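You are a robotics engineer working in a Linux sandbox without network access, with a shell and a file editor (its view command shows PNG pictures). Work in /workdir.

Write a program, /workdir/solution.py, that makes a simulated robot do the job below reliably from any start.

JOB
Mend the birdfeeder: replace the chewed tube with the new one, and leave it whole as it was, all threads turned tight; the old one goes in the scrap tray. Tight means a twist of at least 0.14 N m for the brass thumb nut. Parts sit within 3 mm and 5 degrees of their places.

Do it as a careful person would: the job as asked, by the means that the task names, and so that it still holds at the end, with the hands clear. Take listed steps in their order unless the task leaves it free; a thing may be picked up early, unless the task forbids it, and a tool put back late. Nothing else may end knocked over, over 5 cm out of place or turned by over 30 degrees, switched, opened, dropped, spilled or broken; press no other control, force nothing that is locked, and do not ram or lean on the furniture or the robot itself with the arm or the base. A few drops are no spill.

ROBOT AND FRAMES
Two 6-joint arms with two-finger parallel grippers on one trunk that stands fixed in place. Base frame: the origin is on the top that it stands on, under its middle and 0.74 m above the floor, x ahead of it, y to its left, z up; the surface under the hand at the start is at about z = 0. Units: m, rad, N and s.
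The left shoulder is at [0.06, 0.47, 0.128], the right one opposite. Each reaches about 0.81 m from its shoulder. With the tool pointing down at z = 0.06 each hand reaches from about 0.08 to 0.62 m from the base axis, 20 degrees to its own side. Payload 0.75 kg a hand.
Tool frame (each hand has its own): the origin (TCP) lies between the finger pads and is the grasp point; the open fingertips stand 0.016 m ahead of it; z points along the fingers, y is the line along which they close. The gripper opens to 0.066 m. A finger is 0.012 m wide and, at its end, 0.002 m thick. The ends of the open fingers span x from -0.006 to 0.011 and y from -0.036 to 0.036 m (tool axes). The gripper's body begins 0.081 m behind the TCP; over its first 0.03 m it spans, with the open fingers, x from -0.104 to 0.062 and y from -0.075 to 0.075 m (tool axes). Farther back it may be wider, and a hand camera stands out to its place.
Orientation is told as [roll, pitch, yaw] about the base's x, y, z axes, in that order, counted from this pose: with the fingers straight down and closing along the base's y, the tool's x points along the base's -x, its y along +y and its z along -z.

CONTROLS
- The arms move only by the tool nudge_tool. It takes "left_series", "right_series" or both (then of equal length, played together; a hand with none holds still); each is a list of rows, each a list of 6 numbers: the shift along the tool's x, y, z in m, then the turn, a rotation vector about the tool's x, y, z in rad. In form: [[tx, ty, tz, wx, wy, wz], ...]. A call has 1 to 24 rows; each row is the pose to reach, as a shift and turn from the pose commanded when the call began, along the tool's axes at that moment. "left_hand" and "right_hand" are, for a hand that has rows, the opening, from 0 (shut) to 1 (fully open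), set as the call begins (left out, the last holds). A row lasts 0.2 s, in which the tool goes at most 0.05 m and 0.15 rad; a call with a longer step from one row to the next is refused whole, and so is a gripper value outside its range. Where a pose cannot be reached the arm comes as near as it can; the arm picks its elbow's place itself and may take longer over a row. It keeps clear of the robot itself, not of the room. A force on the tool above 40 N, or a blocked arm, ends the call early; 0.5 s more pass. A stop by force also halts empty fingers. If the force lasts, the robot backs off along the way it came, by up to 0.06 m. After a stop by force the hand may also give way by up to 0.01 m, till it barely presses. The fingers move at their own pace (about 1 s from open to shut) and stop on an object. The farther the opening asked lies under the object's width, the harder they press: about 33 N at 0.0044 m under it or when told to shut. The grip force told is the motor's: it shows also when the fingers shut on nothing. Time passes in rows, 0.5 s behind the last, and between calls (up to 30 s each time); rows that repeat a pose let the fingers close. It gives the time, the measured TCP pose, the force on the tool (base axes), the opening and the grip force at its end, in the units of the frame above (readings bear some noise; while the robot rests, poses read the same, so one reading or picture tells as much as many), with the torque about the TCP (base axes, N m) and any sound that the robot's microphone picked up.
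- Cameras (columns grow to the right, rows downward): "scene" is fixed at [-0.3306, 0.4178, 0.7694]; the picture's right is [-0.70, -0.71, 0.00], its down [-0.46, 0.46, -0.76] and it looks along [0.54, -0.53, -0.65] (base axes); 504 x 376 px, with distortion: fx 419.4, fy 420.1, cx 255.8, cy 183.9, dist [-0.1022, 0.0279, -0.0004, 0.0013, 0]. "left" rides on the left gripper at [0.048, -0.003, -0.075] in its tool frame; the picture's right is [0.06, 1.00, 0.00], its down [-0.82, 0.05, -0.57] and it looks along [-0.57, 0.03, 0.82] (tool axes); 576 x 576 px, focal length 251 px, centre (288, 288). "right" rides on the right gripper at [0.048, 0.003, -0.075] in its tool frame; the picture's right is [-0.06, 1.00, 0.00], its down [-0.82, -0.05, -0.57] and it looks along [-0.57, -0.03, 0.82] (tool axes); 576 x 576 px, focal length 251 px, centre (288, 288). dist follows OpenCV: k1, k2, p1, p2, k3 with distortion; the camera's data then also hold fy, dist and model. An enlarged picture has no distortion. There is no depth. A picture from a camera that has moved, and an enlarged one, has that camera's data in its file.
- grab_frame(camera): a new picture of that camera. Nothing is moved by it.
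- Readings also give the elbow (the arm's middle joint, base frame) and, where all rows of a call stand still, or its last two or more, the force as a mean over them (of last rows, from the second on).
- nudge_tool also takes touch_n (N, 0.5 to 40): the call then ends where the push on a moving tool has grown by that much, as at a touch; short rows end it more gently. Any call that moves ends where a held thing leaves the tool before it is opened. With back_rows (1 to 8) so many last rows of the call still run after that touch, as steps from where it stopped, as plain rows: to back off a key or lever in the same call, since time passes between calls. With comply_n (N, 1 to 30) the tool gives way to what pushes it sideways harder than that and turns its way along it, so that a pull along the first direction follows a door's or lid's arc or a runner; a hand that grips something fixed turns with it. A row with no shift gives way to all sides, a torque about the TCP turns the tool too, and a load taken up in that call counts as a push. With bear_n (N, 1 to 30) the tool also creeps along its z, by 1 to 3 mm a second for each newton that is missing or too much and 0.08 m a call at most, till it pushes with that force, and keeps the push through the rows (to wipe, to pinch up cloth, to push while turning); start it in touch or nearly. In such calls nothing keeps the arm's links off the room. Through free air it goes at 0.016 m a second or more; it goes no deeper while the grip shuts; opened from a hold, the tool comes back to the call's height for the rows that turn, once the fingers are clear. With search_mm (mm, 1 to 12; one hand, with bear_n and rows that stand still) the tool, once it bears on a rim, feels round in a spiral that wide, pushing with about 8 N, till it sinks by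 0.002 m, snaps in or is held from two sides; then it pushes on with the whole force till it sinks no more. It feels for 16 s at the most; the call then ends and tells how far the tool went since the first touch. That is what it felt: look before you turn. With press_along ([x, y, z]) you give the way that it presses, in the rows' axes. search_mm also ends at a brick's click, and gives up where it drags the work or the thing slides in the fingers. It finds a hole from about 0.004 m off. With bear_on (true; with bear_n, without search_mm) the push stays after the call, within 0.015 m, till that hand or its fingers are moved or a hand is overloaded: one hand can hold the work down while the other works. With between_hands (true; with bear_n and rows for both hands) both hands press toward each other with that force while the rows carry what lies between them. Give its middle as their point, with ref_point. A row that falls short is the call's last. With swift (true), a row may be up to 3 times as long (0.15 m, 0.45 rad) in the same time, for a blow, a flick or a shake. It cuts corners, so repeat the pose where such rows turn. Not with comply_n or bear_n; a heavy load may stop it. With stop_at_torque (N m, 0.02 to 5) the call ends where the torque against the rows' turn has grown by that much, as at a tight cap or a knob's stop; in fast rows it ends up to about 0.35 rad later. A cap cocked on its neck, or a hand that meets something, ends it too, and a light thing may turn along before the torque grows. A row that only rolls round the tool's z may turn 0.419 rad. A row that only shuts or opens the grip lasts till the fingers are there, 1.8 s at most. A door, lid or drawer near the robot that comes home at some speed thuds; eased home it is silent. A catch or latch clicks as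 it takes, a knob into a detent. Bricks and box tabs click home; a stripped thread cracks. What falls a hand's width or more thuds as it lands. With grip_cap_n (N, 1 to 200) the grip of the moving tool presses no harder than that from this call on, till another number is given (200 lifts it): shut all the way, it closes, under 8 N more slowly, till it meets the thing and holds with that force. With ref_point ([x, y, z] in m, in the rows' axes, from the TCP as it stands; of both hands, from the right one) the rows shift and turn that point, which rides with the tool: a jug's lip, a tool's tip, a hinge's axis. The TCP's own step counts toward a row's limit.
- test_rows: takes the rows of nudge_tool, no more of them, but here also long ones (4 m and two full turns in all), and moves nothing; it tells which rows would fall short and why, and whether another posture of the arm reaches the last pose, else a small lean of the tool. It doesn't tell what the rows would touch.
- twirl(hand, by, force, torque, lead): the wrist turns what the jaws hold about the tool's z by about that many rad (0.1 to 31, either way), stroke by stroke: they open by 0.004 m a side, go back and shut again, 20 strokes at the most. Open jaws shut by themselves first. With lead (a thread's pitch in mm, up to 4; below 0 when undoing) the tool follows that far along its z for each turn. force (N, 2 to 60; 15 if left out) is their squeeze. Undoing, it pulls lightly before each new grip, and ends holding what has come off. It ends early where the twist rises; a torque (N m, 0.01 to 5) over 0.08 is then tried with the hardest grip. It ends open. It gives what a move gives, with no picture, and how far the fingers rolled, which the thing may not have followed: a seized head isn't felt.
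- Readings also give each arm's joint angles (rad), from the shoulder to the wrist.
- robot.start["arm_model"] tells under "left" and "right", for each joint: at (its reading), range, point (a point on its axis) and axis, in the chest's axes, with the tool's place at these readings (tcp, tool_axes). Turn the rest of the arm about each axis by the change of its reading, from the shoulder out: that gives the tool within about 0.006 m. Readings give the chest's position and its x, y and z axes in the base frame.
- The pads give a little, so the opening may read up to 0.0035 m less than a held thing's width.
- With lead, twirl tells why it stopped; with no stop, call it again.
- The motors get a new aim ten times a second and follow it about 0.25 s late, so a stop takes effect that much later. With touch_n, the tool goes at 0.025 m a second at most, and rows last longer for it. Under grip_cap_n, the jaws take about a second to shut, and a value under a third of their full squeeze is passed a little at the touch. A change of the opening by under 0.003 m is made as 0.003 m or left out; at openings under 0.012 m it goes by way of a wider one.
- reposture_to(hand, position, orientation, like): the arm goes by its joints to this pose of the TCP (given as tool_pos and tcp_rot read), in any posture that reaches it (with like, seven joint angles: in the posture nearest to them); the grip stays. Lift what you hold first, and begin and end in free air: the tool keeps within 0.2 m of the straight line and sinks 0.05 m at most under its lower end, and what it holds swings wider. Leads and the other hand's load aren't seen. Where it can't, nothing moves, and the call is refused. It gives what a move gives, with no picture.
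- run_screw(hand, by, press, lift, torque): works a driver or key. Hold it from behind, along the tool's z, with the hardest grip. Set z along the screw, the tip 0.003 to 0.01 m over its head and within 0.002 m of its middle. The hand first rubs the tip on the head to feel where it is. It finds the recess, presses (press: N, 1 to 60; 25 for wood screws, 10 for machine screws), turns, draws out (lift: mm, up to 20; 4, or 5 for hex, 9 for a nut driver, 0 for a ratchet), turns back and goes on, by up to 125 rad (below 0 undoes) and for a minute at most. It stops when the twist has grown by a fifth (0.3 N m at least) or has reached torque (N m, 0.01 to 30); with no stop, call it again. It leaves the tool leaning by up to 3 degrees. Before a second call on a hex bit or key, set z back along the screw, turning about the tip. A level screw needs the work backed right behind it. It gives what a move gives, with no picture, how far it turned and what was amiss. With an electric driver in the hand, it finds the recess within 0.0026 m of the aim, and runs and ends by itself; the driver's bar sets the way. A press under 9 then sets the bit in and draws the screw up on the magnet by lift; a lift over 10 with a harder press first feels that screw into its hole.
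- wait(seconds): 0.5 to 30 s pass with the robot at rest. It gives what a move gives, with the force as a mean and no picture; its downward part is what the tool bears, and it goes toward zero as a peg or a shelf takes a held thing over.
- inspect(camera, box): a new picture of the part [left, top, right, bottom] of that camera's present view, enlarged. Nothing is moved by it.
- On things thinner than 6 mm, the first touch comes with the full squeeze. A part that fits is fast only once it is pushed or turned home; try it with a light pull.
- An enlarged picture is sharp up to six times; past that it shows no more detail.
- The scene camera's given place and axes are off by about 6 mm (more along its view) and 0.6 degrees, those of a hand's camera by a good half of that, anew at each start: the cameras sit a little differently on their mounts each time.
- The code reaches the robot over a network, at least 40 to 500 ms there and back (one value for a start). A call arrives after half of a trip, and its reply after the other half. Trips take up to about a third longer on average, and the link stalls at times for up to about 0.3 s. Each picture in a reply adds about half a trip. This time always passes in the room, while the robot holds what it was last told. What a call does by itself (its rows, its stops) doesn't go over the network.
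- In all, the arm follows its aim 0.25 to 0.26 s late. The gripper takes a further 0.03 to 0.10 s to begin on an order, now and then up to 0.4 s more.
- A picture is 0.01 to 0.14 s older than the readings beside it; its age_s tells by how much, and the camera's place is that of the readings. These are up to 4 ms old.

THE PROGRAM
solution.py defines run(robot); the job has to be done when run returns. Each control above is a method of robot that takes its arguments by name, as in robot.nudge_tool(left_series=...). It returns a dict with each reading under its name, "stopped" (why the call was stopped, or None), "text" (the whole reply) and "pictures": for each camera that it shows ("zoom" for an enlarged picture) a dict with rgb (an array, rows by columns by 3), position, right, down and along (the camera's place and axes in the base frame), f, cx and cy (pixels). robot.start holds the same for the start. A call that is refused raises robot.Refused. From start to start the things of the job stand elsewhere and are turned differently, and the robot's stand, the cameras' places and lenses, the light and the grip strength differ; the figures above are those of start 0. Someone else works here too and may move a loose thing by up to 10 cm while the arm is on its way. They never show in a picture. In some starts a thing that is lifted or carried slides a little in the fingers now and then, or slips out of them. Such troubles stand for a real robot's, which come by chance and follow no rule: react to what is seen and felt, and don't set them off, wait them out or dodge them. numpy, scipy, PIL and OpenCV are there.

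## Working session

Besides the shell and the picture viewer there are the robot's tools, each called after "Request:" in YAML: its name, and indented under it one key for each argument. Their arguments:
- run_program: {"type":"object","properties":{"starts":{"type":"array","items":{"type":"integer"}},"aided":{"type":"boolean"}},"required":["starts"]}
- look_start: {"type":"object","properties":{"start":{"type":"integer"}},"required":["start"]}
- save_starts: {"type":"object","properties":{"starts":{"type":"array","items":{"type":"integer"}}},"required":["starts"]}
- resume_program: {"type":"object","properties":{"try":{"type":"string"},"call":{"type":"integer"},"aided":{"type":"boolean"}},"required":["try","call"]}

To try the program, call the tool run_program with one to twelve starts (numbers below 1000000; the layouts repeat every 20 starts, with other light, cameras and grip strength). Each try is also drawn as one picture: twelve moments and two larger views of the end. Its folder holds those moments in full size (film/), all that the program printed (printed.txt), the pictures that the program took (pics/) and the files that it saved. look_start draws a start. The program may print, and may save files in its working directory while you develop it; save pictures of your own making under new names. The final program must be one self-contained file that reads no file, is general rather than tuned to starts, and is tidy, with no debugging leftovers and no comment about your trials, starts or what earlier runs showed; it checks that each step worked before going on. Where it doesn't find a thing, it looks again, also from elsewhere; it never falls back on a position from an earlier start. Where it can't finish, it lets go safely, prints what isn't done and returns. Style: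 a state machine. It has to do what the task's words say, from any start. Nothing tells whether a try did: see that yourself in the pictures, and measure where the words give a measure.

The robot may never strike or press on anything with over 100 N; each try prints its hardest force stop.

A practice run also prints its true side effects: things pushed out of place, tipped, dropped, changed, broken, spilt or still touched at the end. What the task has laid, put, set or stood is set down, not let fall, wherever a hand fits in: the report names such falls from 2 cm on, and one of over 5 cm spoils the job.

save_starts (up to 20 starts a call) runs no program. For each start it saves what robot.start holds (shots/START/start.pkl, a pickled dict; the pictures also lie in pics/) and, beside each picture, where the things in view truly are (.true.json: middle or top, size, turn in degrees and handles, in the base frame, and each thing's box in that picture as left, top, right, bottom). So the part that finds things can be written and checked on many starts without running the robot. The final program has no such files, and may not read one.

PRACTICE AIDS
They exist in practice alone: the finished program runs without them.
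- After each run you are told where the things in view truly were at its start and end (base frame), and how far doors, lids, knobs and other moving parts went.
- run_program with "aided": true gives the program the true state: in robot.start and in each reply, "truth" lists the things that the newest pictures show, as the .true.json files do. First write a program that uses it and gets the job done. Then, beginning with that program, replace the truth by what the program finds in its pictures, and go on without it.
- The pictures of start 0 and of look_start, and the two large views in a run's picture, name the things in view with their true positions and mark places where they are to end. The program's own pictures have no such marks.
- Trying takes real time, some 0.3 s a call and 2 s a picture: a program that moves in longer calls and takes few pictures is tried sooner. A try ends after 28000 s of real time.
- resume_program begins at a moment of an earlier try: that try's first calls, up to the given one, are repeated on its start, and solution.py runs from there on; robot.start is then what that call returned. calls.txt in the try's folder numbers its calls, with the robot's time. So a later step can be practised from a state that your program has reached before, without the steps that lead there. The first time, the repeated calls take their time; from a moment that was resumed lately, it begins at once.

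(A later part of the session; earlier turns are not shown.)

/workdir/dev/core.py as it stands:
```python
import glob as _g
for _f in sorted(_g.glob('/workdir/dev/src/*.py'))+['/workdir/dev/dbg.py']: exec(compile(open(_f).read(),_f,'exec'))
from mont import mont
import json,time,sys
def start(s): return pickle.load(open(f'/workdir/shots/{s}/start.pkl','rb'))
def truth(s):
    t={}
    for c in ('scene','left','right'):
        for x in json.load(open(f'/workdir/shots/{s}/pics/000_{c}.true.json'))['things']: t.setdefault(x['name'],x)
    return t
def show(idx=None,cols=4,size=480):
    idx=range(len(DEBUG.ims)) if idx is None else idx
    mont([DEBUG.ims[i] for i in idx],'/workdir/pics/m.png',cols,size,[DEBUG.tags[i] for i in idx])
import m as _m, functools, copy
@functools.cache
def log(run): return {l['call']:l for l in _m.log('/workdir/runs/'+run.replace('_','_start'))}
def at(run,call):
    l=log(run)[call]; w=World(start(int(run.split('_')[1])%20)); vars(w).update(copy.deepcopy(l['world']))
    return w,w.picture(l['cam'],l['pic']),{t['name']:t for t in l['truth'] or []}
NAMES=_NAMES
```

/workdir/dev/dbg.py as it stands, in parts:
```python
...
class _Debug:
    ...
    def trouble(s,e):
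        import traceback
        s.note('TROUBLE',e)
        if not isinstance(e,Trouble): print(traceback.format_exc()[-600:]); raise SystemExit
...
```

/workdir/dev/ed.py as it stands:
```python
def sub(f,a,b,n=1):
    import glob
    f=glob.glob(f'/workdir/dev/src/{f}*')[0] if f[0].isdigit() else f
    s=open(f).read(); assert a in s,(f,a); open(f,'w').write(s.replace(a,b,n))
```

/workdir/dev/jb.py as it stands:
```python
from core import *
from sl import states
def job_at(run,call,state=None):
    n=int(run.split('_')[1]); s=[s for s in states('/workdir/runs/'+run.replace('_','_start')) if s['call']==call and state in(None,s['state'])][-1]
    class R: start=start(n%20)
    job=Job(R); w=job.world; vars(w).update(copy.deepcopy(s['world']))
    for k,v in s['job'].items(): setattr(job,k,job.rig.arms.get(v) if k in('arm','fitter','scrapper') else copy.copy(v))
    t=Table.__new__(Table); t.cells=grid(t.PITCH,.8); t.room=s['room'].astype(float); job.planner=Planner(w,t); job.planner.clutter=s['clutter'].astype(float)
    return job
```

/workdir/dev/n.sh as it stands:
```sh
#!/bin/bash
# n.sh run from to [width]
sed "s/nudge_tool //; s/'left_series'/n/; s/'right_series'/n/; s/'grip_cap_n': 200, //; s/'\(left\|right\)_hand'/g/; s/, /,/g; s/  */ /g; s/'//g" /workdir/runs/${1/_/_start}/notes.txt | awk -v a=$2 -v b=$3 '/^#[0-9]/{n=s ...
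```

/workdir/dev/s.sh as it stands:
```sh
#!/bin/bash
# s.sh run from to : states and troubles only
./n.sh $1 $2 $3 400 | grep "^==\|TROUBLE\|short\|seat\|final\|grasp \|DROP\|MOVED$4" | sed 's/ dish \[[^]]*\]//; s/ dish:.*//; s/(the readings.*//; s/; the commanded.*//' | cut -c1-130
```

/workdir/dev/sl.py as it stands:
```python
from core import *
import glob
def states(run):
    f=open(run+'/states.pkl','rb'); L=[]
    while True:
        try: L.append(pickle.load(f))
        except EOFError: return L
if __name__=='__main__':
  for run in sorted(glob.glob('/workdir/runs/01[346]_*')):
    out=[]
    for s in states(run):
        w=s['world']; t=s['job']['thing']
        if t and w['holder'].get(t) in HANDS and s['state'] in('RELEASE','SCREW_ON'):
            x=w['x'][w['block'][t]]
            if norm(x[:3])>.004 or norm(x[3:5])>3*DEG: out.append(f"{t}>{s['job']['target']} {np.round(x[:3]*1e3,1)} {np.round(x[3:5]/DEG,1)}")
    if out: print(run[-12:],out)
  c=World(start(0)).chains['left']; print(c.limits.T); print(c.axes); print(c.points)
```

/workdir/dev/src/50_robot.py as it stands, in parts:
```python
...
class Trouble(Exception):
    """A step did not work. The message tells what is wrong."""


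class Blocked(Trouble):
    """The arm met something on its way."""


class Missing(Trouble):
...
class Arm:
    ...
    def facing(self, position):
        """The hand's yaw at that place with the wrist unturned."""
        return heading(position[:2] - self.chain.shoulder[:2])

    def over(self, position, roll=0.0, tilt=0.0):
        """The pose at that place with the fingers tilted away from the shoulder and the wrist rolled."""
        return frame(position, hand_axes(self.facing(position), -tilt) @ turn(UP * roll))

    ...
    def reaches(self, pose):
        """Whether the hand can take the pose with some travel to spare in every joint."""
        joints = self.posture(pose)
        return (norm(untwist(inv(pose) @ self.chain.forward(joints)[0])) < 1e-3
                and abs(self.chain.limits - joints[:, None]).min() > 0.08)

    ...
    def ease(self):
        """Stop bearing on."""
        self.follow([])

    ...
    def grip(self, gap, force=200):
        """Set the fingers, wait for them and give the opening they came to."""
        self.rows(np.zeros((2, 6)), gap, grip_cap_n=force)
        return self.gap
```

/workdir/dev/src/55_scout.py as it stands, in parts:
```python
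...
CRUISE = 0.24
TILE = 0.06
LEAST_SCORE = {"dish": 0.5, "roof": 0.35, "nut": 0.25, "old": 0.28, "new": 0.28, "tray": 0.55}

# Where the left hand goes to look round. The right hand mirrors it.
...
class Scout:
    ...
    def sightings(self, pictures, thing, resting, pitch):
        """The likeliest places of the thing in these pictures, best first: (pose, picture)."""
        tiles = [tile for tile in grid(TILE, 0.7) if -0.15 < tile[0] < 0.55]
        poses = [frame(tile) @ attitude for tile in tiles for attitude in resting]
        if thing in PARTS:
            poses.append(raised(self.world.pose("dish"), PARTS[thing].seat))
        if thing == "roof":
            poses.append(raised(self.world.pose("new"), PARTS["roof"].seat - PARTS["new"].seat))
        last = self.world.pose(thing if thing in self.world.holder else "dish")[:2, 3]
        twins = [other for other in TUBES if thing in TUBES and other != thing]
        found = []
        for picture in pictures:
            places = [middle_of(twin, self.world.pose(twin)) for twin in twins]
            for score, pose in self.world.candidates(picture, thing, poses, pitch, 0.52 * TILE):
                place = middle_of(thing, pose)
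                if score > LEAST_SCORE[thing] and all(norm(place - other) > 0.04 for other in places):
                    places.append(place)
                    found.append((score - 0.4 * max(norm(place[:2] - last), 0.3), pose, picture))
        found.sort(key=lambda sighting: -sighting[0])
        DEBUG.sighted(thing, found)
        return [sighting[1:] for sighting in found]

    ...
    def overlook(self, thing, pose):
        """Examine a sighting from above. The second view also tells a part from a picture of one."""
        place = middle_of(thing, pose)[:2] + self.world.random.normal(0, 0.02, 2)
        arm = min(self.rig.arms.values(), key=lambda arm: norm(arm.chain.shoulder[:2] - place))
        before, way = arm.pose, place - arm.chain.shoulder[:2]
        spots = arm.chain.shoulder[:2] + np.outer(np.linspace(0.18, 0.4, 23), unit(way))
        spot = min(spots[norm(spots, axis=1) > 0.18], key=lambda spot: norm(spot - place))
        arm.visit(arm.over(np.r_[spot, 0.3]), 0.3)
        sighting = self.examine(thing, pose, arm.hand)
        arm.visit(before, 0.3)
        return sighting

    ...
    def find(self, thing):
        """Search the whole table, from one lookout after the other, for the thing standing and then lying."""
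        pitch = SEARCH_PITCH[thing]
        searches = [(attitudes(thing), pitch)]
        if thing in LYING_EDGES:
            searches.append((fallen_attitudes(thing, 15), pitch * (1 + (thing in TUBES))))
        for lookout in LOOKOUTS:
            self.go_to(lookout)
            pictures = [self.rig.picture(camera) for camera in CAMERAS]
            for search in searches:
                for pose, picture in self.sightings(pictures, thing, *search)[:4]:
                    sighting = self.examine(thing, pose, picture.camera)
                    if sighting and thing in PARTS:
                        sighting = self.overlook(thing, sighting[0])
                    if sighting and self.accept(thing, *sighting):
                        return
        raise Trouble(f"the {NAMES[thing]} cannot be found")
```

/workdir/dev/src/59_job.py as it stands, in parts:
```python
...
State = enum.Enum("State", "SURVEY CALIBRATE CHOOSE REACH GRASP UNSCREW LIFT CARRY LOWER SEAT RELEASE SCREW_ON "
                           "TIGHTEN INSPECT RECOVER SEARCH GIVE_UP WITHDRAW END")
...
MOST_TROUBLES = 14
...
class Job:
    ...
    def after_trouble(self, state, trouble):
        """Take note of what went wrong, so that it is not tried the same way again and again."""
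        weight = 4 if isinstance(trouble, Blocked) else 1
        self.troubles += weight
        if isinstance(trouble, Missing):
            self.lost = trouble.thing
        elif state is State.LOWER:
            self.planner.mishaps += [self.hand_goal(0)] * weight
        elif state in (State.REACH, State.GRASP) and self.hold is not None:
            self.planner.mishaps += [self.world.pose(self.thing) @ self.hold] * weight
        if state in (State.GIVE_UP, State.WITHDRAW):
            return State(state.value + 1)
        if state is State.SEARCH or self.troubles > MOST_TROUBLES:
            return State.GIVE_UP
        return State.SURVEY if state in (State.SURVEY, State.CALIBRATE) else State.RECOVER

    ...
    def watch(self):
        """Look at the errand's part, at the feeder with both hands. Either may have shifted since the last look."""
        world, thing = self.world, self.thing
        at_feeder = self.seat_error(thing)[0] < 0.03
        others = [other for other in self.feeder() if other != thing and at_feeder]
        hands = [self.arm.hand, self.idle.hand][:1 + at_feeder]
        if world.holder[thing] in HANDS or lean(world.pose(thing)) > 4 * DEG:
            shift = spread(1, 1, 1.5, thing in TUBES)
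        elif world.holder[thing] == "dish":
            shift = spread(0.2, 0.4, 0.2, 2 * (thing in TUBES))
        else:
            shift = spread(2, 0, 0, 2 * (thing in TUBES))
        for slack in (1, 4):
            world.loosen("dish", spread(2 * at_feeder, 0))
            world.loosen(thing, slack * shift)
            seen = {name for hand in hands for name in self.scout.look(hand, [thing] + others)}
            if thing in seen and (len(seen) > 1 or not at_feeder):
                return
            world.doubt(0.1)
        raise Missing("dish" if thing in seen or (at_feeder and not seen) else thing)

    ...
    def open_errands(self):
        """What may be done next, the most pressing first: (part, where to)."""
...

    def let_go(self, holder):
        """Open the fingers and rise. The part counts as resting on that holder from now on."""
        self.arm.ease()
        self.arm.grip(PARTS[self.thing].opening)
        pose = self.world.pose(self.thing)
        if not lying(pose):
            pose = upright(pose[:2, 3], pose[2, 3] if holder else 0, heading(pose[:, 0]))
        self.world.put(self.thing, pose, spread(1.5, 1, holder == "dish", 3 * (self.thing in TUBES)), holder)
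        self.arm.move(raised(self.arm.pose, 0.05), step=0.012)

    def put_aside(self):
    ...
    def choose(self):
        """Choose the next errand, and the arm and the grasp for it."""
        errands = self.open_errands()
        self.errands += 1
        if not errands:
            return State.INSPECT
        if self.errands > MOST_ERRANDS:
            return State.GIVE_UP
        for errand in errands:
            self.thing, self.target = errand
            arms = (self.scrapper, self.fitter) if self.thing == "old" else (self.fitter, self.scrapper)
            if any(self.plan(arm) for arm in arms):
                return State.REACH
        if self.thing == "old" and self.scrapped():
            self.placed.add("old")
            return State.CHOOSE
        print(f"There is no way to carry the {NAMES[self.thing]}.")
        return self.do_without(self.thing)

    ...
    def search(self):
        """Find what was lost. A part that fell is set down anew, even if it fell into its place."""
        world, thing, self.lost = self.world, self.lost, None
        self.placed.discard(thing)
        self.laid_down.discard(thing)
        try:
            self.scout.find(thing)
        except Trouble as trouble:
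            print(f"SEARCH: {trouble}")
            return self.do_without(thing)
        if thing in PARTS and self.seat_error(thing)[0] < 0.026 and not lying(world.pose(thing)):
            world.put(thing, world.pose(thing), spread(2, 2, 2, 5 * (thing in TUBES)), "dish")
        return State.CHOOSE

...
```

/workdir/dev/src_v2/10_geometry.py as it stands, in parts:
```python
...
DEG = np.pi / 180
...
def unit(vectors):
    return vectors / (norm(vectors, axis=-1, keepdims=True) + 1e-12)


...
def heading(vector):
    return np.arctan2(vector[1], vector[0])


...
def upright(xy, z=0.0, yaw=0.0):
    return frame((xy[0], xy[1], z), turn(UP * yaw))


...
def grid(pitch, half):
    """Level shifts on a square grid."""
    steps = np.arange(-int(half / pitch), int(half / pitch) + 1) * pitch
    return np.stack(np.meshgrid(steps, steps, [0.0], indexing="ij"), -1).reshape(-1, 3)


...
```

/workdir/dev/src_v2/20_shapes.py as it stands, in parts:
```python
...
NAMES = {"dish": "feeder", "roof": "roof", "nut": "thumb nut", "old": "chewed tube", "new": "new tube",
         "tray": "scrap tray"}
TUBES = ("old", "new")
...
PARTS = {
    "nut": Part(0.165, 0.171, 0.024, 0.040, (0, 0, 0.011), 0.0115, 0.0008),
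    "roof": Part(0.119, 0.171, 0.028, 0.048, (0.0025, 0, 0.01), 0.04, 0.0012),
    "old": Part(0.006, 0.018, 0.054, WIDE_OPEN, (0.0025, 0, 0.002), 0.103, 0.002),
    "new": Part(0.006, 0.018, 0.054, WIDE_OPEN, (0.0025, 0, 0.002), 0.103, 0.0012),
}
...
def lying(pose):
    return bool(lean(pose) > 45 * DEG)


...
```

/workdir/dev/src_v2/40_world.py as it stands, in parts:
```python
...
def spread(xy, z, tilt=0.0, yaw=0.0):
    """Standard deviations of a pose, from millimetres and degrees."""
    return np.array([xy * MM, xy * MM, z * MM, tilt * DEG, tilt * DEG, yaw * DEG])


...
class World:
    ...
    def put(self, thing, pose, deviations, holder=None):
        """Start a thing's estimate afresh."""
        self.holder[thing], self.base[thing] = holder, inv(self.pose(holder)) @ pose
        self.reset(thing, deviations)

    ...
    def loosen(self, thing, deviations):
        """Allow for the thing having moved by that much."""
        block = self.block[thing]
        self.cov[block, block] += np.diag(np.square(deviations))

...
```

Request:
run_program:
  starts: [100,103,106,108,110,121,124,125,127,131]
  aided: true

```text
start 100: the program ran to its end; ended at 749 s after 315 calls; force stops 0; side effects: none; picture: runs/025_start100/film.png
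truly, at the start (base frame, m): new tube middle [0.173, 0.26, 0.06], turned -116.0 degrees; feeder roof middle [0.15, 0.03, 0.142], turned -90.0 degrees; brass thumb nut middle [0.15, 0.03, 0.184], turned -90.0 degrees; chewed tube middle [0.15, 0.03, 0.066], turned -90.0 degrees; scrap top [0.15, -0.24, 0.004], turned -90.0 degrees; feeder leaflet middle [0.462, -0.042, 0.133], turned -73.0 degrees; feeder dish middle [0.15, 0.03, 0.086], turned -90.0 degrees; scrap tray middle [0.15, -0.24, 0.02], turned -90.0 degrees; bird seed carton middle [0.53, 0.4, 0.095], turned -78.0 degrees
truly, at the end (base frame, m): new tube middle [0.17, 0.245, 0.027], turned -86.0 degrees; feeder roof middle [0.362, 0.511, 0.023], turned -22.0 degrees; brass thumb nut middle [0.304, 0.369, 0.019], turned 180.0 degrees; chewed tube middle [0.154, -0.241, 0.031], turned 150.0 degrees; scrap top [0.15, -0.241, 0.004], turned -90.0 degrees; bird seed carton middle [0.53, 0.4, 0.095], turned -78.0 degrees; scrap tray middle [0.15, -0.241, 0.02], turned -90.0 degrees
MOVED roof:[362, 511, 23] y-22.0 t0
DROP tray 0.70 old:[144, -251, 31] y-166.0 t90
CARRY: left the tool
LIFT: the left hand was stopped: stopped in row 10 (left hand): the held thing left the tool; the commanded pose is now the measured one
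LIFT: the left hand was stopped: stopped in row 8 (left hand): the held thing left the tool; the commanded pose is now the measured one
SEARCH: the right hand cannot reach its goal
Not done: the new tube is not in its place; the roof is not in its place; the thumb nut is not in its place; the thumb nut is not tight

start 103: the program ran to its end; ended at 844 s after 466 calls; force stops 0; side effects: none; picture: runs/025_start103/film.png
truly, at the start (base frame, m): new tube middle [0.252, 0.225, 0.06], turned 147.0 degrees; feeder roof middle [0.15, 0.03, 0.142], turned -90.0 degrees; brass thumb nut middle [0.15, 0.03, 0.184], turned -90.0 degrees; chewed tube middle [0.15, 0.03, 0.066], turned -90.0 degrees; scrap top [0.15, -0.24, 0.004], turned -90.0 degrees; feeder leaflet middle [0.454, -0.069, 0.133], turned -87.0 degrees; feeder dish middle [0.15, 0.03, 0.086], turned -90.0 degrees; scrap tray middle [0.15, -0.24, 0.02], turned -90.0 degrees; bird seed carton middle [0.53, 0.4, 0.095], turned -78.0 degrees
truly, at the end (base frame, m): new tube middle [0.156, 0.03, 0.066], turned 87.0 degrees; feeder roof middle [0.155, 0.029, 0.142], turned -102.0 degrees; brass thumb nut middle [0.155, 0.029, 0.184], turned 150.0 degrees; chewed tube middle [0.15, -0.237, 0.064], turned -136.0 degrees; scrap top [0.15, -0.24, 0.004], turned -90.0 degrees; bird seed carton middle [0.53, 0.4, 0.095], turned -78.0 degrees; scrap tray middle [0.15, -0.24, 0.02], turned -90.0 degrees
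MOVED nut:[361, 351, 19] y165.0 t0
DROP dish 0.18 new:[231, 188, 60] y137.0 t0
CARRY: left the tool
REACH: the thumb nut is not where it was
DROP dish 0.27 nut:[306, 264, 19] y151.0 t0
CARRY: left the tool
   twists [0.15, 0.2, 0.24, 0.26, 0.27]
The feeder is mended.

start 106: the program ran to its end; ended at 865 s after 424 calls; force stops 0; side effects: none; picture: runs/025_start106/film.png
truly, at the start (base frame, m): new tube middle [0.209, 0.198, 0.06], turned -42.0 degrees; feeder roof middle [0.15, 0.03, 0.142], turned -90.0 degrees; brass thumb nut middle [0.15, 0.03, 0.184], turned -90.0 degrees; chewed tube middle [0.15, 0.03, 0.066], turned -90.0 degrees; scrap top [0.15, -0.24, 0.004], turned -90.0 degrees; feeder leaflet middle [0.45, -0.056, 0.133], turned -74.0 degrees; feeder dish middle [0.15, 0.03, 0.086], turned -90.0 degrees; scrap tray middle [0.15, -0.24, 0.02], turned -90.0 degrees; bird seed carton middle [0.53, 0.4, 0.095], turned -78.0 degrees
truly, at the end (base frame, m): new tube middle [0.151, 0.03, 0.066], turned -92.0 degrees; feeder roof middle [0.151, 0.029, 0.142], turned -100.0 degrees; brass thumb nut middle [0.152, 0.029, 0.184], turned -172.0 degrees; chewed tube middle [0.149, -0.235, 0.064], turned -128.0 degrees; scrap top [0.15, -0.24, 0.004], turned -90.0 degrees; bird seed carton middle [0.53, 0.4, 0.095], turned -78.0 degrees; scrap tray middle [0.15, -0.24, 0.02], turned -90.0 degrees
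DROP None 0.77 nut:[263, 281, 19] y-171.0 t0
CARRY: left the tool
DROP dish 0.33 new:[190, 144, 60] y-75.0 t0
CARRY: left the tool
   twists [0.2, 0.22, 0.33, 0.28]
The feeder is mended.

start 108: the program ran to its end; ended at 974 s after 485 calls; force stops 0; side effects: none; picture: runs/025_start108/film.png
truly, at the start (base frame, m): new tube middle [0.071, 0.273, 0.06], turned -56.0 degrees; feeder roof middle [0.15, 0.08, 0.142], turned -90.0 degrees; brass thumb nut middle [0.15, 0.08, 0.184], turned -90.0 degrees; chewed tube middle [0.15, 0.08, 0.066], turned -90.0 degrees; scrap top [0.15, -0.19, 0.004], turned -90.0 degrees; bird seed carton middle [0.53, 0.45, 0.095], turned -78.0 degrees; feeder leaflet middle [0.461, 0.1, 0.133], turned -104.0 degrees; scrap tray middle [0.15, -0.19, 0.02], turned -90.0 degrees
truly, at the end (base frame, m): new tube middle [0.152, 0.074, 0.066], turned 90.0 degrees; feeder roof middle [0.153, 0.074, 0.142], turned -98.0 degrees; brass thumb nut middle [0.152, 0.074, 0.184], turned 28.0 degrees; chewed tube middle [0.15, -0.188, 0.064], turned -26.0 degrees; scrap top [0.15, -0.19, 0.004], turned -90.0 degrees; bird seed carton middle [0.53, 0.45, 0.095], turned -78.0 degrees; scrap tray middle [0.15, -0.19, 0.02], turned -90.0 degrees; feeder leaflet middle [0.461, 0.1, 0.133], turned -104.0 degrees
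DROP None 0.56 nut:[198, 207, 19] y25.0 t0
CARRY: left the tool
DROP tray 0.40 old:[152, -29, 60] y-102.0 t0
CARRY: left the tool
SEAT: the thumb nut did not go into its place
   twists [0.2, 0.19, 0.17, 0.18, 0.17, 0.22, 0.21, 0.07]
   twists [0.2, 0.16, 0.18, 0.28, 0.3]
The feeder is mended.

start 110: the program ran to its end; ended at 1060 s after 648 calls; force stops 0; side effects: none; picture: runs/025_start110/film.png
truly, at the start (base frame, m): new tube middle [0.109, 0.312, 0.06], turned 175.0 degrees; feeder roof middle [0.15, 0.03, 0.142], turned -90.0 degrees; brass thumb nut middle [0.15, 0.03, 0.184], turned -90.0 degrees; chewed tube middle [0.15, 0.03, 0.066], turned -90.0 degrees; scrap top [0.15, -0.24, 0.004], turned -90.0 degrees; feeder leaflet middle [0.429, 0.024, 0.133], turned -80.0 degrees; feeder dish middle [0.15, 0.03, 0.086], turned -90.0 degrees; bird seed carton middle [0.53, 0.4, 0.095], turned -78.0 degrees; scrap tray middle [0.15, -0.24, 0.02], turned -90.0 degrees
truly, at the end (base frame, m): new tube middle [0.165, 0.026, 0.066], turned -93.0 degrees; feeder roof middle [0.164, 0.026, 0.142], turned -117.0 degrees; brass thumb nut middle [0.164, 0.026, 0.184], turned -2.0 degrees; chewed tube middle [0.148, -0.238, 0.031], turned -30.0 degrees; scrap top [0.15, -0.241, 0.004], turned -90.0 degrees; bird seed carton middle [0.53, 0.4, 0.095], turned -78.0 degrees; scrap tray middle [0.15, -0.241, 0.02], turned -90.0 degrees
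DROP None 0.65 roof:[355, 355, 34] y-56.0 t17
CARRY: left the tool
DROP tray 0.14 old:[71, -108, 27] y132.0 t90
CARRY: left the tool
   twists [0.11, 0.16, 0.26, 0.23, 0.28, 0.32]
INSPECT: the thumb nut does not sit right
   twists [0.21, 0.23, 0.24, 0.3, 0.35]
The feeder is mended.

start 121: the program ran to its end; ended at 1134 s after 528 calls; force stops 0; side effects: none; picture: runs/025_start121/film.png
truly, at the start (base frame, m): new tube middle [0.239, 0.269, 0.06], turned 43.0 degrees; feeder roof middle [0.15, 0.08, 0.142], turned -90.0 degrees; brass thumb nut middle [0.15, 0.08, 0.184], turned -90.0 degrees; chewed tube middle [0.15, 0.08, 0.066], turned -90.0 degrees; scrap top [0.15, -0.19, 0.004], turned -90.0 degrees; bird seed carton middle [0.53, 0.45, 0.095], turned -78.0 degrees; feeder leaflet middle [0.441, 0.068, 0.133], turned -94.0 degrees; feeder dish middle [0.15, 0.08, 0.086], turned -90.0 degrees; scrap tray middle [0.15, -0.19, 0.02], turned -90.0 degrees
truly, at the end (base frame, m): new tube middle [0.149, 0.08, 0.066], turned 89.0 degrees; feeder roof middle [0.149, 0.079, 0.142], turned -99.0 degrees; brass thumb nut middle [0.148, 0.079, 0.184], turned 20.0 degrees; chewed tube middle [0.152, -0.183, 0.031], turned -32.0 degrees; scrap top [0.15, -0.19, 0.004], turned -90.0 degrees; bird seed carton middle [0.53, 0.45, 0.095], turned -78.0 degrees; scrap tray middle [0.15, -0.19, 0.02], turned -90.0 degrees
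MOVED nut:[245, 633, 19] y123.0 t0
DROP tray 0.39 old:[199, -226, 50] y35.0 t109
CARRY: left the tool
DROP dish 0.02 new:[236, 266, 60] y44.0 t0
CARRY: left the tool
REACH: the thumb nut is not where it was
   twists [0.21, 0.18, 0.23, 0.25, 0.28]
The feeder is mended.

start 124: the program ran to its end; ended at 872 s after 470 calls; force stops 0; side effects: none; picture: runs/025_start124/film.png
truly, at the start (base frame, m): new tube middle [0.107, -0.271, 0.06], turned 69.0 degrees; feeder roof middle [0.15, -0.03, 0.142], turned 90.0 degrees; brass thumb nut middle [0.15, -0.03, 0.184], turned 90.0 degrees; chewed tube middle [0.15, -0.03, 0.066], turned 90.0 degrees; scrap top [0.15, 0.24, 0.004], turned 90.0 degrees; feeder dish middle [0.15, -0.03, 0.086], turned 90.0 degrees; scrap tray middle [0.15, 0.24, 0.02], turned 90.0 degrees
truly, at the end (base frame, m): new tube middle [0.152, -0.031, 0.066], turned 88.0 degrees; feeder roof middle [0.152, -0.031, 0.142], turned 96.0 degrees; brass thumb nut middle [0.152, -0.031, 0.184], turned 178.0 degrees; chewed tube middle [0.154, 0.238, 0.064], turned 120.0 degrees; scrap tray middle [0.15, 0.24, 0.02], turned 90.0 degrees
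DROP None 0.37 nut:[186, -151, 19] y-107.0 t0
CARRY: left the tool
DROP dish 0.57 nut:[195, -251, 19] y-103.0 t0
CARRY: left the tool
   twists [0.12, 0.19, 0.18, 0.25, 0.13, 0.04, 0.13, 0.26]
   twists [0.29, 0.3]
The feeder is mended.

start 125: the program ran to its end; ended at 944 s after 496 calls; force stops 0; side effects: none; picture: runs/025_start125/film.png
truly, at the start (base frame, m): new tube middle [0.212, 0.237, 0.06], turned 24.0 degrees; feeder roof middle [0.15, 0.03, 0.142], turned -90.0 degrees; brass thumb nut middle [0.15, 0.03, 0.184], turned -90.0 degrees; chewed tube middle [0.15, 0.03, 0.066], turned -90.0 degrees; scrap top [0.15, -0.24, 0.004], turned -90.0 degrees; feeder leaflet middle [0.464, -0.065, 0.133], turned -78.0 degrees; feeder dish middle [0.15, 0.03, 0.086], turned -90.0 degrees; scrap tray middle [0.15, -0.24, 0.02], turned -90.0 degrees; bird seed carton middle [0.53, 0.4, 0.095], turned -78.0 degrees
truly, at the end (base frame, m): new tube middle [0.151, 0.026, 0.066], turned -90.0 degrees; feeder roof middle [0.151, 0.026, 0.142], turned -99.0 degrees; brass thumb nut middle [0.151, 0.025, 0.184], turned 149.0 degrees; chewed tube middle [0.154, -0.24, 0.064], turned -120.0 degrees; scrap top [0.15, -0.24, 0.004], turned -90.0 degrees; bird seed carton middle [0.53, 0.4, 0.095], turned -78.0 degrees; scrap tray middle [0.15, -0.24, 0.02], turned -90.0 degrees
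MOVED roof:[322, 326, 23] y-44.0 t0
DROP tray 0.07 old:[149, 29, 66] y-84.0 t0
CARRY: left the tool
DROP dish 0.74 new:[326, 231, 27] y-72.0 t90
CARRY: left the tool
REACH: the roof is not where it was
   twists [0.16, 0.25, 0.25]
The feeder is mended.

start 127: the program ran to its end; ended at 915 s after 449 calls; force stops 0; side effects: none; picture: runs/025_start127/film.png
truly, at the start (base frame, m): new tube middle [0.217, 0.278, 0.06], turned 87.0 degrees; feeder roof middle [0.15, 0.03, 0.142], turned -90.0 degrees; brass thumb nut middle [0.15, 0.03, 0.184], turned -90.0 degrees; chewed tube middle [0.15, 0.03, 0.066], turned -90.0 degrees; scrap top [0.15, -0.24, 0.004], turned -90.0 degrees; feeder leaflet middle [0.425, 0.033, 0.133], turned -107.0 degrees; feeder dish middle [0.15, 0.03, 0.086], turned -90.0 degrees; scrap tray middle [0.15, -0.24, 0.02], turned -90.0 degrees; bird seed carton middle [0.53, 0.4, 0.095], turned -78.0 degrees
truly, at the end (base frame, m): new tube middle [0.152, 0.033, 0.066], turned 86.0 degrees; feeder roof middle [0.153, 0.033, 0.142], turned -98.0 degrees; brass thumb nut middle [0.152, 0.033, 0.184], turned 149.0 degrees; chewed tube middle [0.15, -0.235, 0.064], turned -119.0 degrees; scrap top [0.15, -0.24, 0.004], turned -90.0 degrees; bird seed carton middle [0.53, 0.4, 0.095], turned -78.0 degrees; scrap tray middle [0.15, -0.24, 0.02], turned -90.0 degrees
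DROP dish 0.54 nut:[220, 201, 13] y149.0 t90
CARRY: left the tool
   twists [0.16, 0.17, 0.2, 0.07, 0.08, 0.1, 0.22, 0.29]
   twists [0.3, 0.35]
The feeder is mended.

start 131: the program ran to its end; ended at 880 s after 459 calls; force stops 0; side effects: bf chewed is still touched; bf chewed was dropped, not set down; picture: runs/025_start131/film.png
truly, at the start (base frame, m): new tube middle [0.072, 0.181, 0.06], turned -18.0 degrees; feeder roof middle [0.15, 0.03, 0.142], turned -90.0 degrees; brass thumb nut middle [0.15, 0.03, 0.184], turned -90.0 degrees; chewed tube middle [0.15, 0.03, 0.066], turned -90.0 degrees; scrap top [0.15, -0.24, 0.004], turned -90.0 degrees; feeder leaflet middle [0.395, -0.1, 0.133], turned -92.0 degrees; feeder dish middle [0.15, 0.03, 0.086], turned -90.0 degrees; scrap tray middle [0.15, -0.24, 0.02], turned -90.0 degrees; bird seed carton middle [0.53, 0.4, 0.095], turned -78.0 degrees
truly, at the end (base frame, m): new tube middle [0.151, 0.041, 0.066], turned 90.0 degrees; feeder roof middle [0.15, 0.041, 0.142], turned -97.0 degrees; brass thumb nut middle [0.15, 0.041, 0.184], turned -163.0 degrees; chewed tube middle [0.076, -0.051, 0.039], turned 172.0 degrees; scrap top [0.15, -0.24, 0.004], turned -90.0 degrees; bird seed carton middle [0.53, 0.4, 0.095], turned -78.0 degrees; scrap tray middle [0.15, -0.24, 0.02], turned -90.0 degrees; feeder leaflet middle [0.395, -0.1, 0.133], turned -92.0 degrees
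MOVED nut:[175, 331, 19] y-31.0 t0
DROP tray 0.68 old:[76, -51, 40] y168.0 t77
CARRY: left the tool
There is no way to carry the chewed tube.
REACH: the thumb nut is not where it was
DROP dish 0.52 nut:[164, 179, 19] y-45.0 t0
CARRY: left the tool
   twists [0.19, 0.21, 0.18, 0.19, 0.26, 0.24, 0.3, 0.06]
   twists [0.24, 0.25]
Not done: the chewed tube is not in its place
```

```bash
cd /workdir/dev; ./s.sh 025_100 215 400 | grep -v "== GRASP\|short\|== CHOOSE" | tail -22; ./n.sh 025_100 280 400 110 | grep -v "text:\|grab_frame" | tail -62 | cut -c1-100
```

```text
== RELEASE old >tray c228 t495 est [ 146.8 -238.3 31.7] y150 t90.6 old:[150,-239,32] y150.0 t90
 grasp left 6.141 [ 0. -0.1 21.3]
== REACH new >dish c232 t500 est [169.7 260.4 60. ] y64 t0.1 new:[173,260,60] y-116.0 t0
== LIFT new >dish c240 t517 est [170.2 261. 60.4] y64 t0.2 new:[173,260,60] y-116.0 t0
TROUBLE the left hand was stopped: stopped in row 10 (left hand): the held thing left the tool
== RECOVER new >dish c241 t520 est [170.2 261.2 162.8] y64 t0.1 new:[300,291,27] y-73.0 t90
== SEARCH new >dish c244 t526 est [172.5 258.8 60. ] y0 t0.0 new:[300,291,27] y-73.0 t90
 grasp left 13.507 [ 1.4 5.3 64.7]
 grasp left 2.371 [ 0. 0.2 64.7]
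== REACH new >None c263 t628 est [297.6 289.8 27.6] y107 t90.2 new:[300,291,27] y-73.0 t90
== LIFT new >None c273 t651 est [296.1 292.9 24.5] y110 t93.8 new:[300,291,27] y-73.0 t90
== CARRY new >None c276 t658 est [298. 290.4 292. ] y107 t89.8 new:[300,290,291] y-72.0 t90
== LOWER new >None c279 t664 est [295.3 250.5 241. ] y67 t1.5 new:[292,248,243] y-119.0 t1
== RELEASE new >None c283 t672 est [291. 248.5 60.8] y60 t1.0 new:[293,248,60] y-122.0 t0
 grasp left 6.341 [ 0. 0. -1.1]
== REACH new >dish c287 t677 est [290.4 248. 60.2] y60 t0.0 new:[293,247,60] y-122.0 t0
== LIFT new >dish c296 t697 est [291.1 248.3 60.3] y58 t0.0 new:[293,247,60] y-122.0 t0
TROUBLE the left hand was stopped: stopped in row 8 (left hand): the held thing left the tool
== RECOVER new >dish c297 t700 est [291. 248.7 147.5] y58 t0.3 new:[170,244,27] y-86.0 t90
== SEARCH new >dish c300 t706 est [293.4 246.5 60. ] y0 t0.0 new:[170,245,27] y-86.0 t90
== GIVE_UP new >dish c311 t735 est [293.4 246.5 60. ] y0 t0.0 new:[170,245,27] y-86.0 t90
== WITHDRAW new >dish c313 t740 est [293.4 246.5 60. ] y0 t0.0 new:[170,245,27] y-86.0 t90
#282 inspect {camera: left,box: [0,0,576,576]}
 match left 134 #282 LOWER new new:0.52
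#283 t671.6 left {n: 7} p [291.7 248.9 106.3] roll 2.732 F [-5.0,5.6,13.3] T [0.33,0.43,0.0] gap 52.
 short 0.779
== RELEASE new >None c283 t672 est [291. 248.5 60.8] y60 t1.0 dish [145.6 25.3] new:[293,248,60] y-1
#284 t672.6 left {n: 1} p [291.9 248.8 106.4] roll 2.733 F [-0.8,2.2,2.2] T [0.1,0.13,0.03] gap 52.4
#285 t674.1 left {g: 1.0,n: 2} p [292. 248.6 106.5] roll 2.736 F [-1.2,3.0,1.9] T [0.02,0.06,0.06] g
#286 t676.6 left {n: 8} p [292.3 247.3 154.7] roll 2.510 F [-1.3,-1.5,-2.4] T [0.02,-0.02,0.04] gap 
#287 inspect {camera: left,box: [0,0,576,576]}
 match left 135 #287 RELEASE new new:0.84
== CHOOSE new >None c287 t677 est [290.4 248. 60.2] y60 t0.0 dish [145.6 25.4] new:[293,247,60] y-12
 grasp left 6.341 [ 0. 0. -1.1]
== REACH new >dish c287 t677 est [290.4 248. 60.2] y60 t0.0 dish [145.6 25.4] new:[293,247,60] y-122
#288 t682.5 left {g: 1.0,n: 19} p [291.5 247.1 240.3] roll 0.313 F [4.2,-6.1,1.6] T [0.16,0.07,0.03]
#289 t685.0 left {g: 1.0,n: 8} p [293. 247. 196.8] roll -0.033 F [2.6,-2.4,-0.1] T [-0.02,0.08,0.0] 
#290 inspect {camera: left,box: [131,0,444,313]}
 match left 136 #290 REACH new new:1.00
#291 t688.2 left {g: 1.0,n: 9} p [293.7 246.2 146.3] roll -0.069 F [1.6,-1.0,0.2] T [0.09,0.11,-0.01
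#292 inspect {camera: left,box: [89,0,499,410]}
 match left 137 #292 REACH new new:0.99
== GRASP new >dish c292 t688 est [290.9 247.8 60.2] y58 t0.0 dish [145.6 25.5] new:[293,247,60] y-12
 miss [1.1 0.4 5. ]
#293 t691.9 left {n: 11} p [292.4 247.5 141.1] roll -0.073 F [-2.1,0.5,-2.7] T [-0.07,-0.13,0.01] ga
 miss [-0.3 1.6 -0.1]
#294 t694.6 left {n: 9} p [293.6 246. 104.9] roll -0.081 F [-0.1,-0.6,-1.3] T [-0.02,0.01,0.0] gap 6
#295 inspect {camera: left,box: [0,0,576,576]}
 match left 138 #295 GRASP new new:0.97
 miss [ 0.8 -0.4 -0.4]
#296 t697.1 left {g: 0.0,n: 2} p [293.7 246. 105.2] roll -0.081 F [0.7,-0.5,-0.3] T [-0.01,0.04,0.0]
== LIFT new >dish c296 t697 est [291.1 248.3 60.3] y58 t0.0 dish [145.6 25.5] new:[293,247,60] y-122
#297 t700.0 left {n: 19} p [293.4 246.5 192.4] roll -0.075 F [1.4,-0.3,-0.1] T [0.04,0.05,-0.02] gap
TROUBLE the left hand was stopped: stopped in row 8 (left hand): the held thing left the tool; the c
== RECOVER new >dish c297 t700 est [291. 248.7 147.5] y58 t0.3 dish [145.6 25.5] new:[170,244,27] y-
#298 t701.3 left {g: 0.0,n: 2} p [293.4 246.5 192.3] roll -0.075 F [0.0,-1.7,0.8] T [0.06,0.11,0.03]
#299 t703.3 left {g: 1.0,n: 2} p [293.4 246.5 192.3] roll -0.077 F [0.4,-0.1,1.0] T [0.01,0.08,0.03]
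#300 t705.5 left {n: 7} p [293.2 245.9 237.2] roll -0.075 F [0.9,0.3,-2.5] T [-0.02,0.04,0.0] gap 65
== SEARCH new >dish c300 t706 est [293.4 246.5 60. ] y0 t0.0 dish [145.6 25.5] new:[170,245,27] y-86
#301 t709.4 left {g: 1.0,n: 15} p [119.3 269.3 300.5] roll -0.009 F [0.0,0.5,0.1] T [-0.03,0.02,0.03
 sighting new scene 0.180 [447. 81. 60.] lean 0 to 0
 sighting new left 0.146 [180. -72. 60.] lean 0 to 0
 sighting new right 0.071 [ 162. -294. 60.] lean 0 to 0
 sighting new left -0.023 [ -18. -444. 60.] lean 0 to 0
#305 inspect {camera: scene,box: [93,115,194,216]}
 sighting new scene 0.277 [450. 81. 60.] lean 0 to 0
#306 inspect {camera: left,box: [197,304,313,420]}
 sighting new left 0.241 [ 192. -111. 28.] lean 90 to -108
#307 inspect {camera: right,box: [120,24,338,242]}
 sighting new right 0.376 [ 192. -261. 28.] lean 90 to -90
#308 t728.7 right {g: 1.0,n: 9} p [ 173.8 -268.3 299.1] roll -0.039 F [-1.4,-0.7,-4.0] T [0.11,-0.15
#309 inspect {camera: right,box: [174,64,366,255]}
 sighting new right 0.330 [ 177. -243. 28.] lean 90 to -12
#310 t734.8 right {g: 1.0,n: 9} p [ 122.1 -268.7 299.1] roll -0.045 F [1.1,2.8,0.6] T [0.08,-0.06,-0
 match right 139 #310 SEARCH new new:0.21
 match right 140 #310 SEARCH new new:0.16
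#311 inspect {camera: left,box: [80,377,195,492]}
 sighting new left 0.334 [ -27. -432. 28.] lean 90 to -96
== GIVE_UP new >dish c311 t735 est [293.4 246.5 60. ] y0 t0.0 dish [145.6 25.5] new:[170,245,27] y-8
#312 t739.3 left {g: 1.0,n: 2} p [119.9 269.9 301.6] roll -0.011 F [-0.6,0.2,0.3] T [-0.04,0.02,0.02
#313 t740.5 right {g: 1.0,n: 2} p [ 122.1 -268.9 299.5] roll -0.045 F [0.2,1.4,-0.2] T [0.01,-0.02,0
== WITHDRAW new >dish c313 t740 est [293.4 246.5 60. ] y0 t0.0 dish [145.6 25.5] new:[170,245,27] y-
#314 t744.7 left {g: 1.0,n: 17} p [271.1 419.5 307.2] roll -0.013 F [1.2,-0.4,-0.9] T [0.04,-0.04,0.
#315 t749.0 right {g: 1.0,n: 17} p [ 270.5 -420.9 309.5] roll -0.046 F [-0.7,0.0,-0.8] T [-0.03,0.04
```

```bash
cd /workdir/dev; grep -h "   final" ../runs/02[345]_*/notes.txt | sed 's/   final {[^}]*}//; s/  */ /g' | tr '\n' '|'; echo; grep -B8 "TROUBLE the thumb nut does not sit" ../runs/025_start110/notes.txt | cut -c1-170
```

```text
 [0.8 0.1] [0.8 0.2] [ 0. -0.4]| [ 1.5 -0.1] [0.1 0.1] [ 0.1 -0.6]| [ 0.8 -0.3] [0.8 0.2] [ 0.1 -0.5]| [ 0.8 -0.2] [0.5 0.1] [ 0.2 -0.5]| [ 1.2 -0.2] [ 0.5 -0. ] [ 0.2 -0.7]| [ 1.2 -0.2] [0.2 0. ] [ 0.2 -0.6]| [ 0.4 -0.3] [1. 0.2] [ 0.2 -1.8]| [ 0.5 -0.1] [0.6 0.2] [ 1. -1.5]| [ 0.4 -0.2] [0.8 0.2] [ 0.2 -0.8]| [ 0.6 -0.2] [0.6 0. ] [ 0.3 -0.5]| [0.3 0. ] [0.8 0. ] [ 0.3 -0.6]| [ 0.3 -0.2] [ 0.8 -0. ] [ 0. -0.7]| [ 0.7 -0.1] [0.3 0.2] [ 0.5 -1.5]| [ 0.9 -0.1] [0.5 0.2] [ 0.5 -0.5]| [ 1. -0.2] [0.8 0.1] [ 0.9 -0.6]| [ 0.3 -0. ] [0.4 0.1] [ 0.7 -0.7]| [0.8 0.1] [1. 0.2] [ 0.4 -1.5]| [ 1.6 -0.2] [0.4 0.2] [ 0.1 -0.3]| [ 1. -0.1] [0.3 0. ] [ 0.6 -0.3]| [1.5 0. ] [0.6 0.1] [ 0. -0.6]| [0.4 0.1] [1.1 0.1] [ 0.1 -0.2]| [ 0.6 -0.2] [0.5 0.2] [ 0.2 -0.3]| [ 0.8 -0.2] [0.1 0.1] [ 0.5 -0.3]| [ 0.8 -0. ] [0.8 0.2] [ 0. -0.4]| [0.8 0. ] [0.4 0.1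] [ 0.2 -0.3]| [ 0.8 -0.2] [0.9 0.2] [ 4.1 -1.7]| [ 0.7 -0.3] [0.6 0.1] [ 0.3 -0.4]| [0.8 0. ] [0.7 0.1] [ 0.6 -0.6]| [ 0.8 -0. ] [0.3 0.1] [ 0.4 -0.6]| [ 1.3 -0.1] [0.4 0. ] [ 0.5 -0.5]| [0.8 0. ] [0.5 0. ] [ 0.4 -0.5]| [0.8 0.1] [0.2 0.2] [ 0.2 -0.4]|
== INSPECT nut >dish c426 t741 est [152.8  27.6 183.9] y-105 t0.0 dish [152.7  27.7] nut:[157, 22, 184] y145.0 t0 dish:[157, 22, 86] y-93.0 t0
#427 t745.7 nudge_tool left {'left_hand': 1.0, 'left_series': 18} p [113.9 212.1 239.2] roll 0.380 F [2.8, -4.9, 3.5] T [0.2, 0.12, 0.01] gap 66.0 0.000 
#428 t747.9 nudge_tool left {'left_hand': 1.0, 'left_series': 8} p [107.3 244.3 189.1] roll 0.020 F [1.7, -2.9, 0.3] T [0.03, 0.01, 0.02] gap 66.0 0.000 
#429 inspect {'camera': 'left', 'box': [171, 180, 394, 403]}
   match left 240 #429 INSPECT nut dish:0.97 roof:0.77 nut:0.44 new:0.69
#430 inspect {'camera': 'right', 'box': [172, 169, 400, 396]}
   match right 241 #430 INSPECT nut dish:0.92 roof:0.94 nut:0.50 new:0.68
   final {'dish', 'nut', 'roof', 'new'} [ 0.8 -0.2] [0.9 0.2] [ 4.1 -1.7]
TROUBLE the thumb nut does not sit right
```

```bash
cd /workdir/dev; PYTHONPATH=. python3 - <<'E'
from ed import sub
sub('50','''    """A step did not work. The message tells what is wrong."""


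class Blocked(Trouble):
    """The arm met something on its way."""

''','''    """A step did not work. The message tells what is wrong, the weight how much it counts toward giving up."""

    weight = 1


class Blocked(Trouble):
    """The arm met something on its way."""

    weight = 4


class NotFound(Trouble):
    """A thing shows from none of the lookouts."""

    weight = 4

''')
sub('55','raise Trouble(f"the {NAMES[thing]} cannot be found")','raise NotFound(f"the {NAMES[thing]} cannot be found")')
sub('55','''        before, way = arm.pose, place - arm.chain.shoulder[:2]
        spots = arm.chain.shoulder[:2] + np.outer(np.linspace(0.18, 0.4, 23), unit(way))
''','''        before, way = arm.pose, np.clip(arm.facing(place), -WIDEST_SWING, WIDEST_SWING)
        spots = arm.chain.shoulder[:2] + np.outer(np.linspace(0.18, 0.4, 23), (np.cos(way), np.sin(way)))
''')
sub('55','''TILE = 0.06
''','''TILE = 0.06
WIDEST_SWING = 100 * DEG
''')
sub('55','''        tiles = [tile for tile in grid(TILE, 0.7) if -0.15 < tile[0] < 0.55]
''','''        tiles = [tile for tile in grid(TILE, 0.7) if -0.15 < tile[0] < 0.55
                 and all(norm((tile - chain.shoulder)[:2]) > 0.08 for chain in self.world.chains.values())]
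''')
sub('59','''        weight = 4 if isinstance(trouble, Blocked) else 1
        self.troubles += weight
''','''        self.troubles += trouble.weight
''')
sub('59','] * weight','] * trouble.weight',2)
sub('59','''        if state is State.SEARCH or self.troubles > MOST_TROUBLES:''','''        if self.troubles > MOST_TROUBLES:''')
sub('59','''        world, thing, self.lost = self.world, self.lost, None
''','''        world, thing = self.world, self.lost
''')
sub('59','''        except Trouble as trouble:
            print(f"SEARCH''','''        except NotFound as trouble:
            print(f"SEARCH''')
sub('59','''        errands = self.open_errands()
''','''        errands, self.lost = self.open_errands(), None
''')
sub('59','''    def let_go(self, holder):
        """Open the fingers and rise. The part counts as resting on that holder from now on."""
        self.arm.ease()
        self.arm.grip(PARTS[self.thing].opening)
        pose = self.world.pose(self.thing)
        if not lying(pose):
            pose = upright(pose[:2, 3], pose[2, 3] if holder else 0, heading(pose[:, 0]))
        self.world.put(self.thing, pose, spread(1.5, 1, holder == "dish", 3 * (self.thing in TUBES)), holder)
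''','''    def let_go(self, holder):
        """Open the fingers and rise. The part counts as resting on that holder from now on."""
        self.arm.ease()
        self.arm.grip(PARTS[self.thing].opening)
        if self.world.holder[self.thing] != holder:
            pose = self.world.pose(self.thing)
            if not lying(pose):
                pose = upright(pose[:2, 3], pose[2, 3] if holder else 0, heading(pose[:, 0]))
            self.world.put(self.thing, pose, spread(1.5, 1, holder == "dish", 3 * (self.thing in TUBES)), holder)
''')
sub('59','''            self.arm.ease()
            if self.tight:''','''            self.arm.ease()
            self.world.loosen("dish", spread(3, 0))
            if self.tight:''')
sub('59','''            world.loosen("dish", spread(2 * at_feeder, 0))
            world.loosen(thing, slack''','''            world.loosen("dish", slack * spread(2 * at_feeder, 0))
            world.loosen(thing, slack''')
E
python3 - <<'E'
from jb import *
j=job_at('025_100',300); print(np.round(j.fitter.chain.limits.T/DEG))
for arm in j.rig.arms.values():
    print(arm.hand,[(a,''.join(str(int(arm.reaches(arm.over(np.r_[arm.chain.shoulder[:2]+r*np.array([np.cos(a*DEG),np.sin(a*DEG)]),.3])))) for r in(.18,.3,.4))) for a in(-100,-60,0,60,100)])
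E
./s.sh 025_108 330 400 | grep -A1 -B2 "did not go" ; grep -h "   seat" ../runs/02[345]_*/notes.txt | grep nut | awk '{printf "%.1f/%.1f/%.0f ",$2,$3,$4}'
```

```text
[[-175. -104.    2. -175. -105. -175.]
 [ 175.   70.  178.  175.  126.  175.]]
left [(-100, '111'), (-60, '111'), (0, '111'), (60, '111'), (100, '111')]
right [(-100, '111'), (-60, '111'), (0, '111'), (60, '111'), (100, '111')]
 seat 0.597 6.300 0.644 nut:[151,77,190] y163.0 t1
TROUBLE the thumb nut did not go into its place
== RECOVER nut >dish c337 t698 est [150.4 76.7 190.2] y135 t0.6 nut:[151,77,190] y163.0 t1
0.3/4.4/1 0.8/4.4/1 0.6/4.4/1 0.2/4.3/0 0.8/4.3/1 0.3/4.3/1 0.6/4.3/0 0.2/4.4/1 0.4/4.4/1 0.4/4.4/1 0.3/4.5/1 0.2/4.2/1 0.2/4.5/0 0.3/4.4/1 0.7/4.4/0 0.5/4.3/1 0.4/4.4/0 1.1/4.5/1 1.4/4.5/1 1.1/4.6/2 0.3/4.4/1 0.2/4.4/1 1.0/4.4/1 0.4/4.5/1 0.6/6.3/1 1.1/4.2/1 0.1/4.3/0 0.5/4.3/0 0.2/4.3/0 0.4/4.6/2 0.4/4.3/0 0.8/4.4/1 0.6/4.4/0 
```

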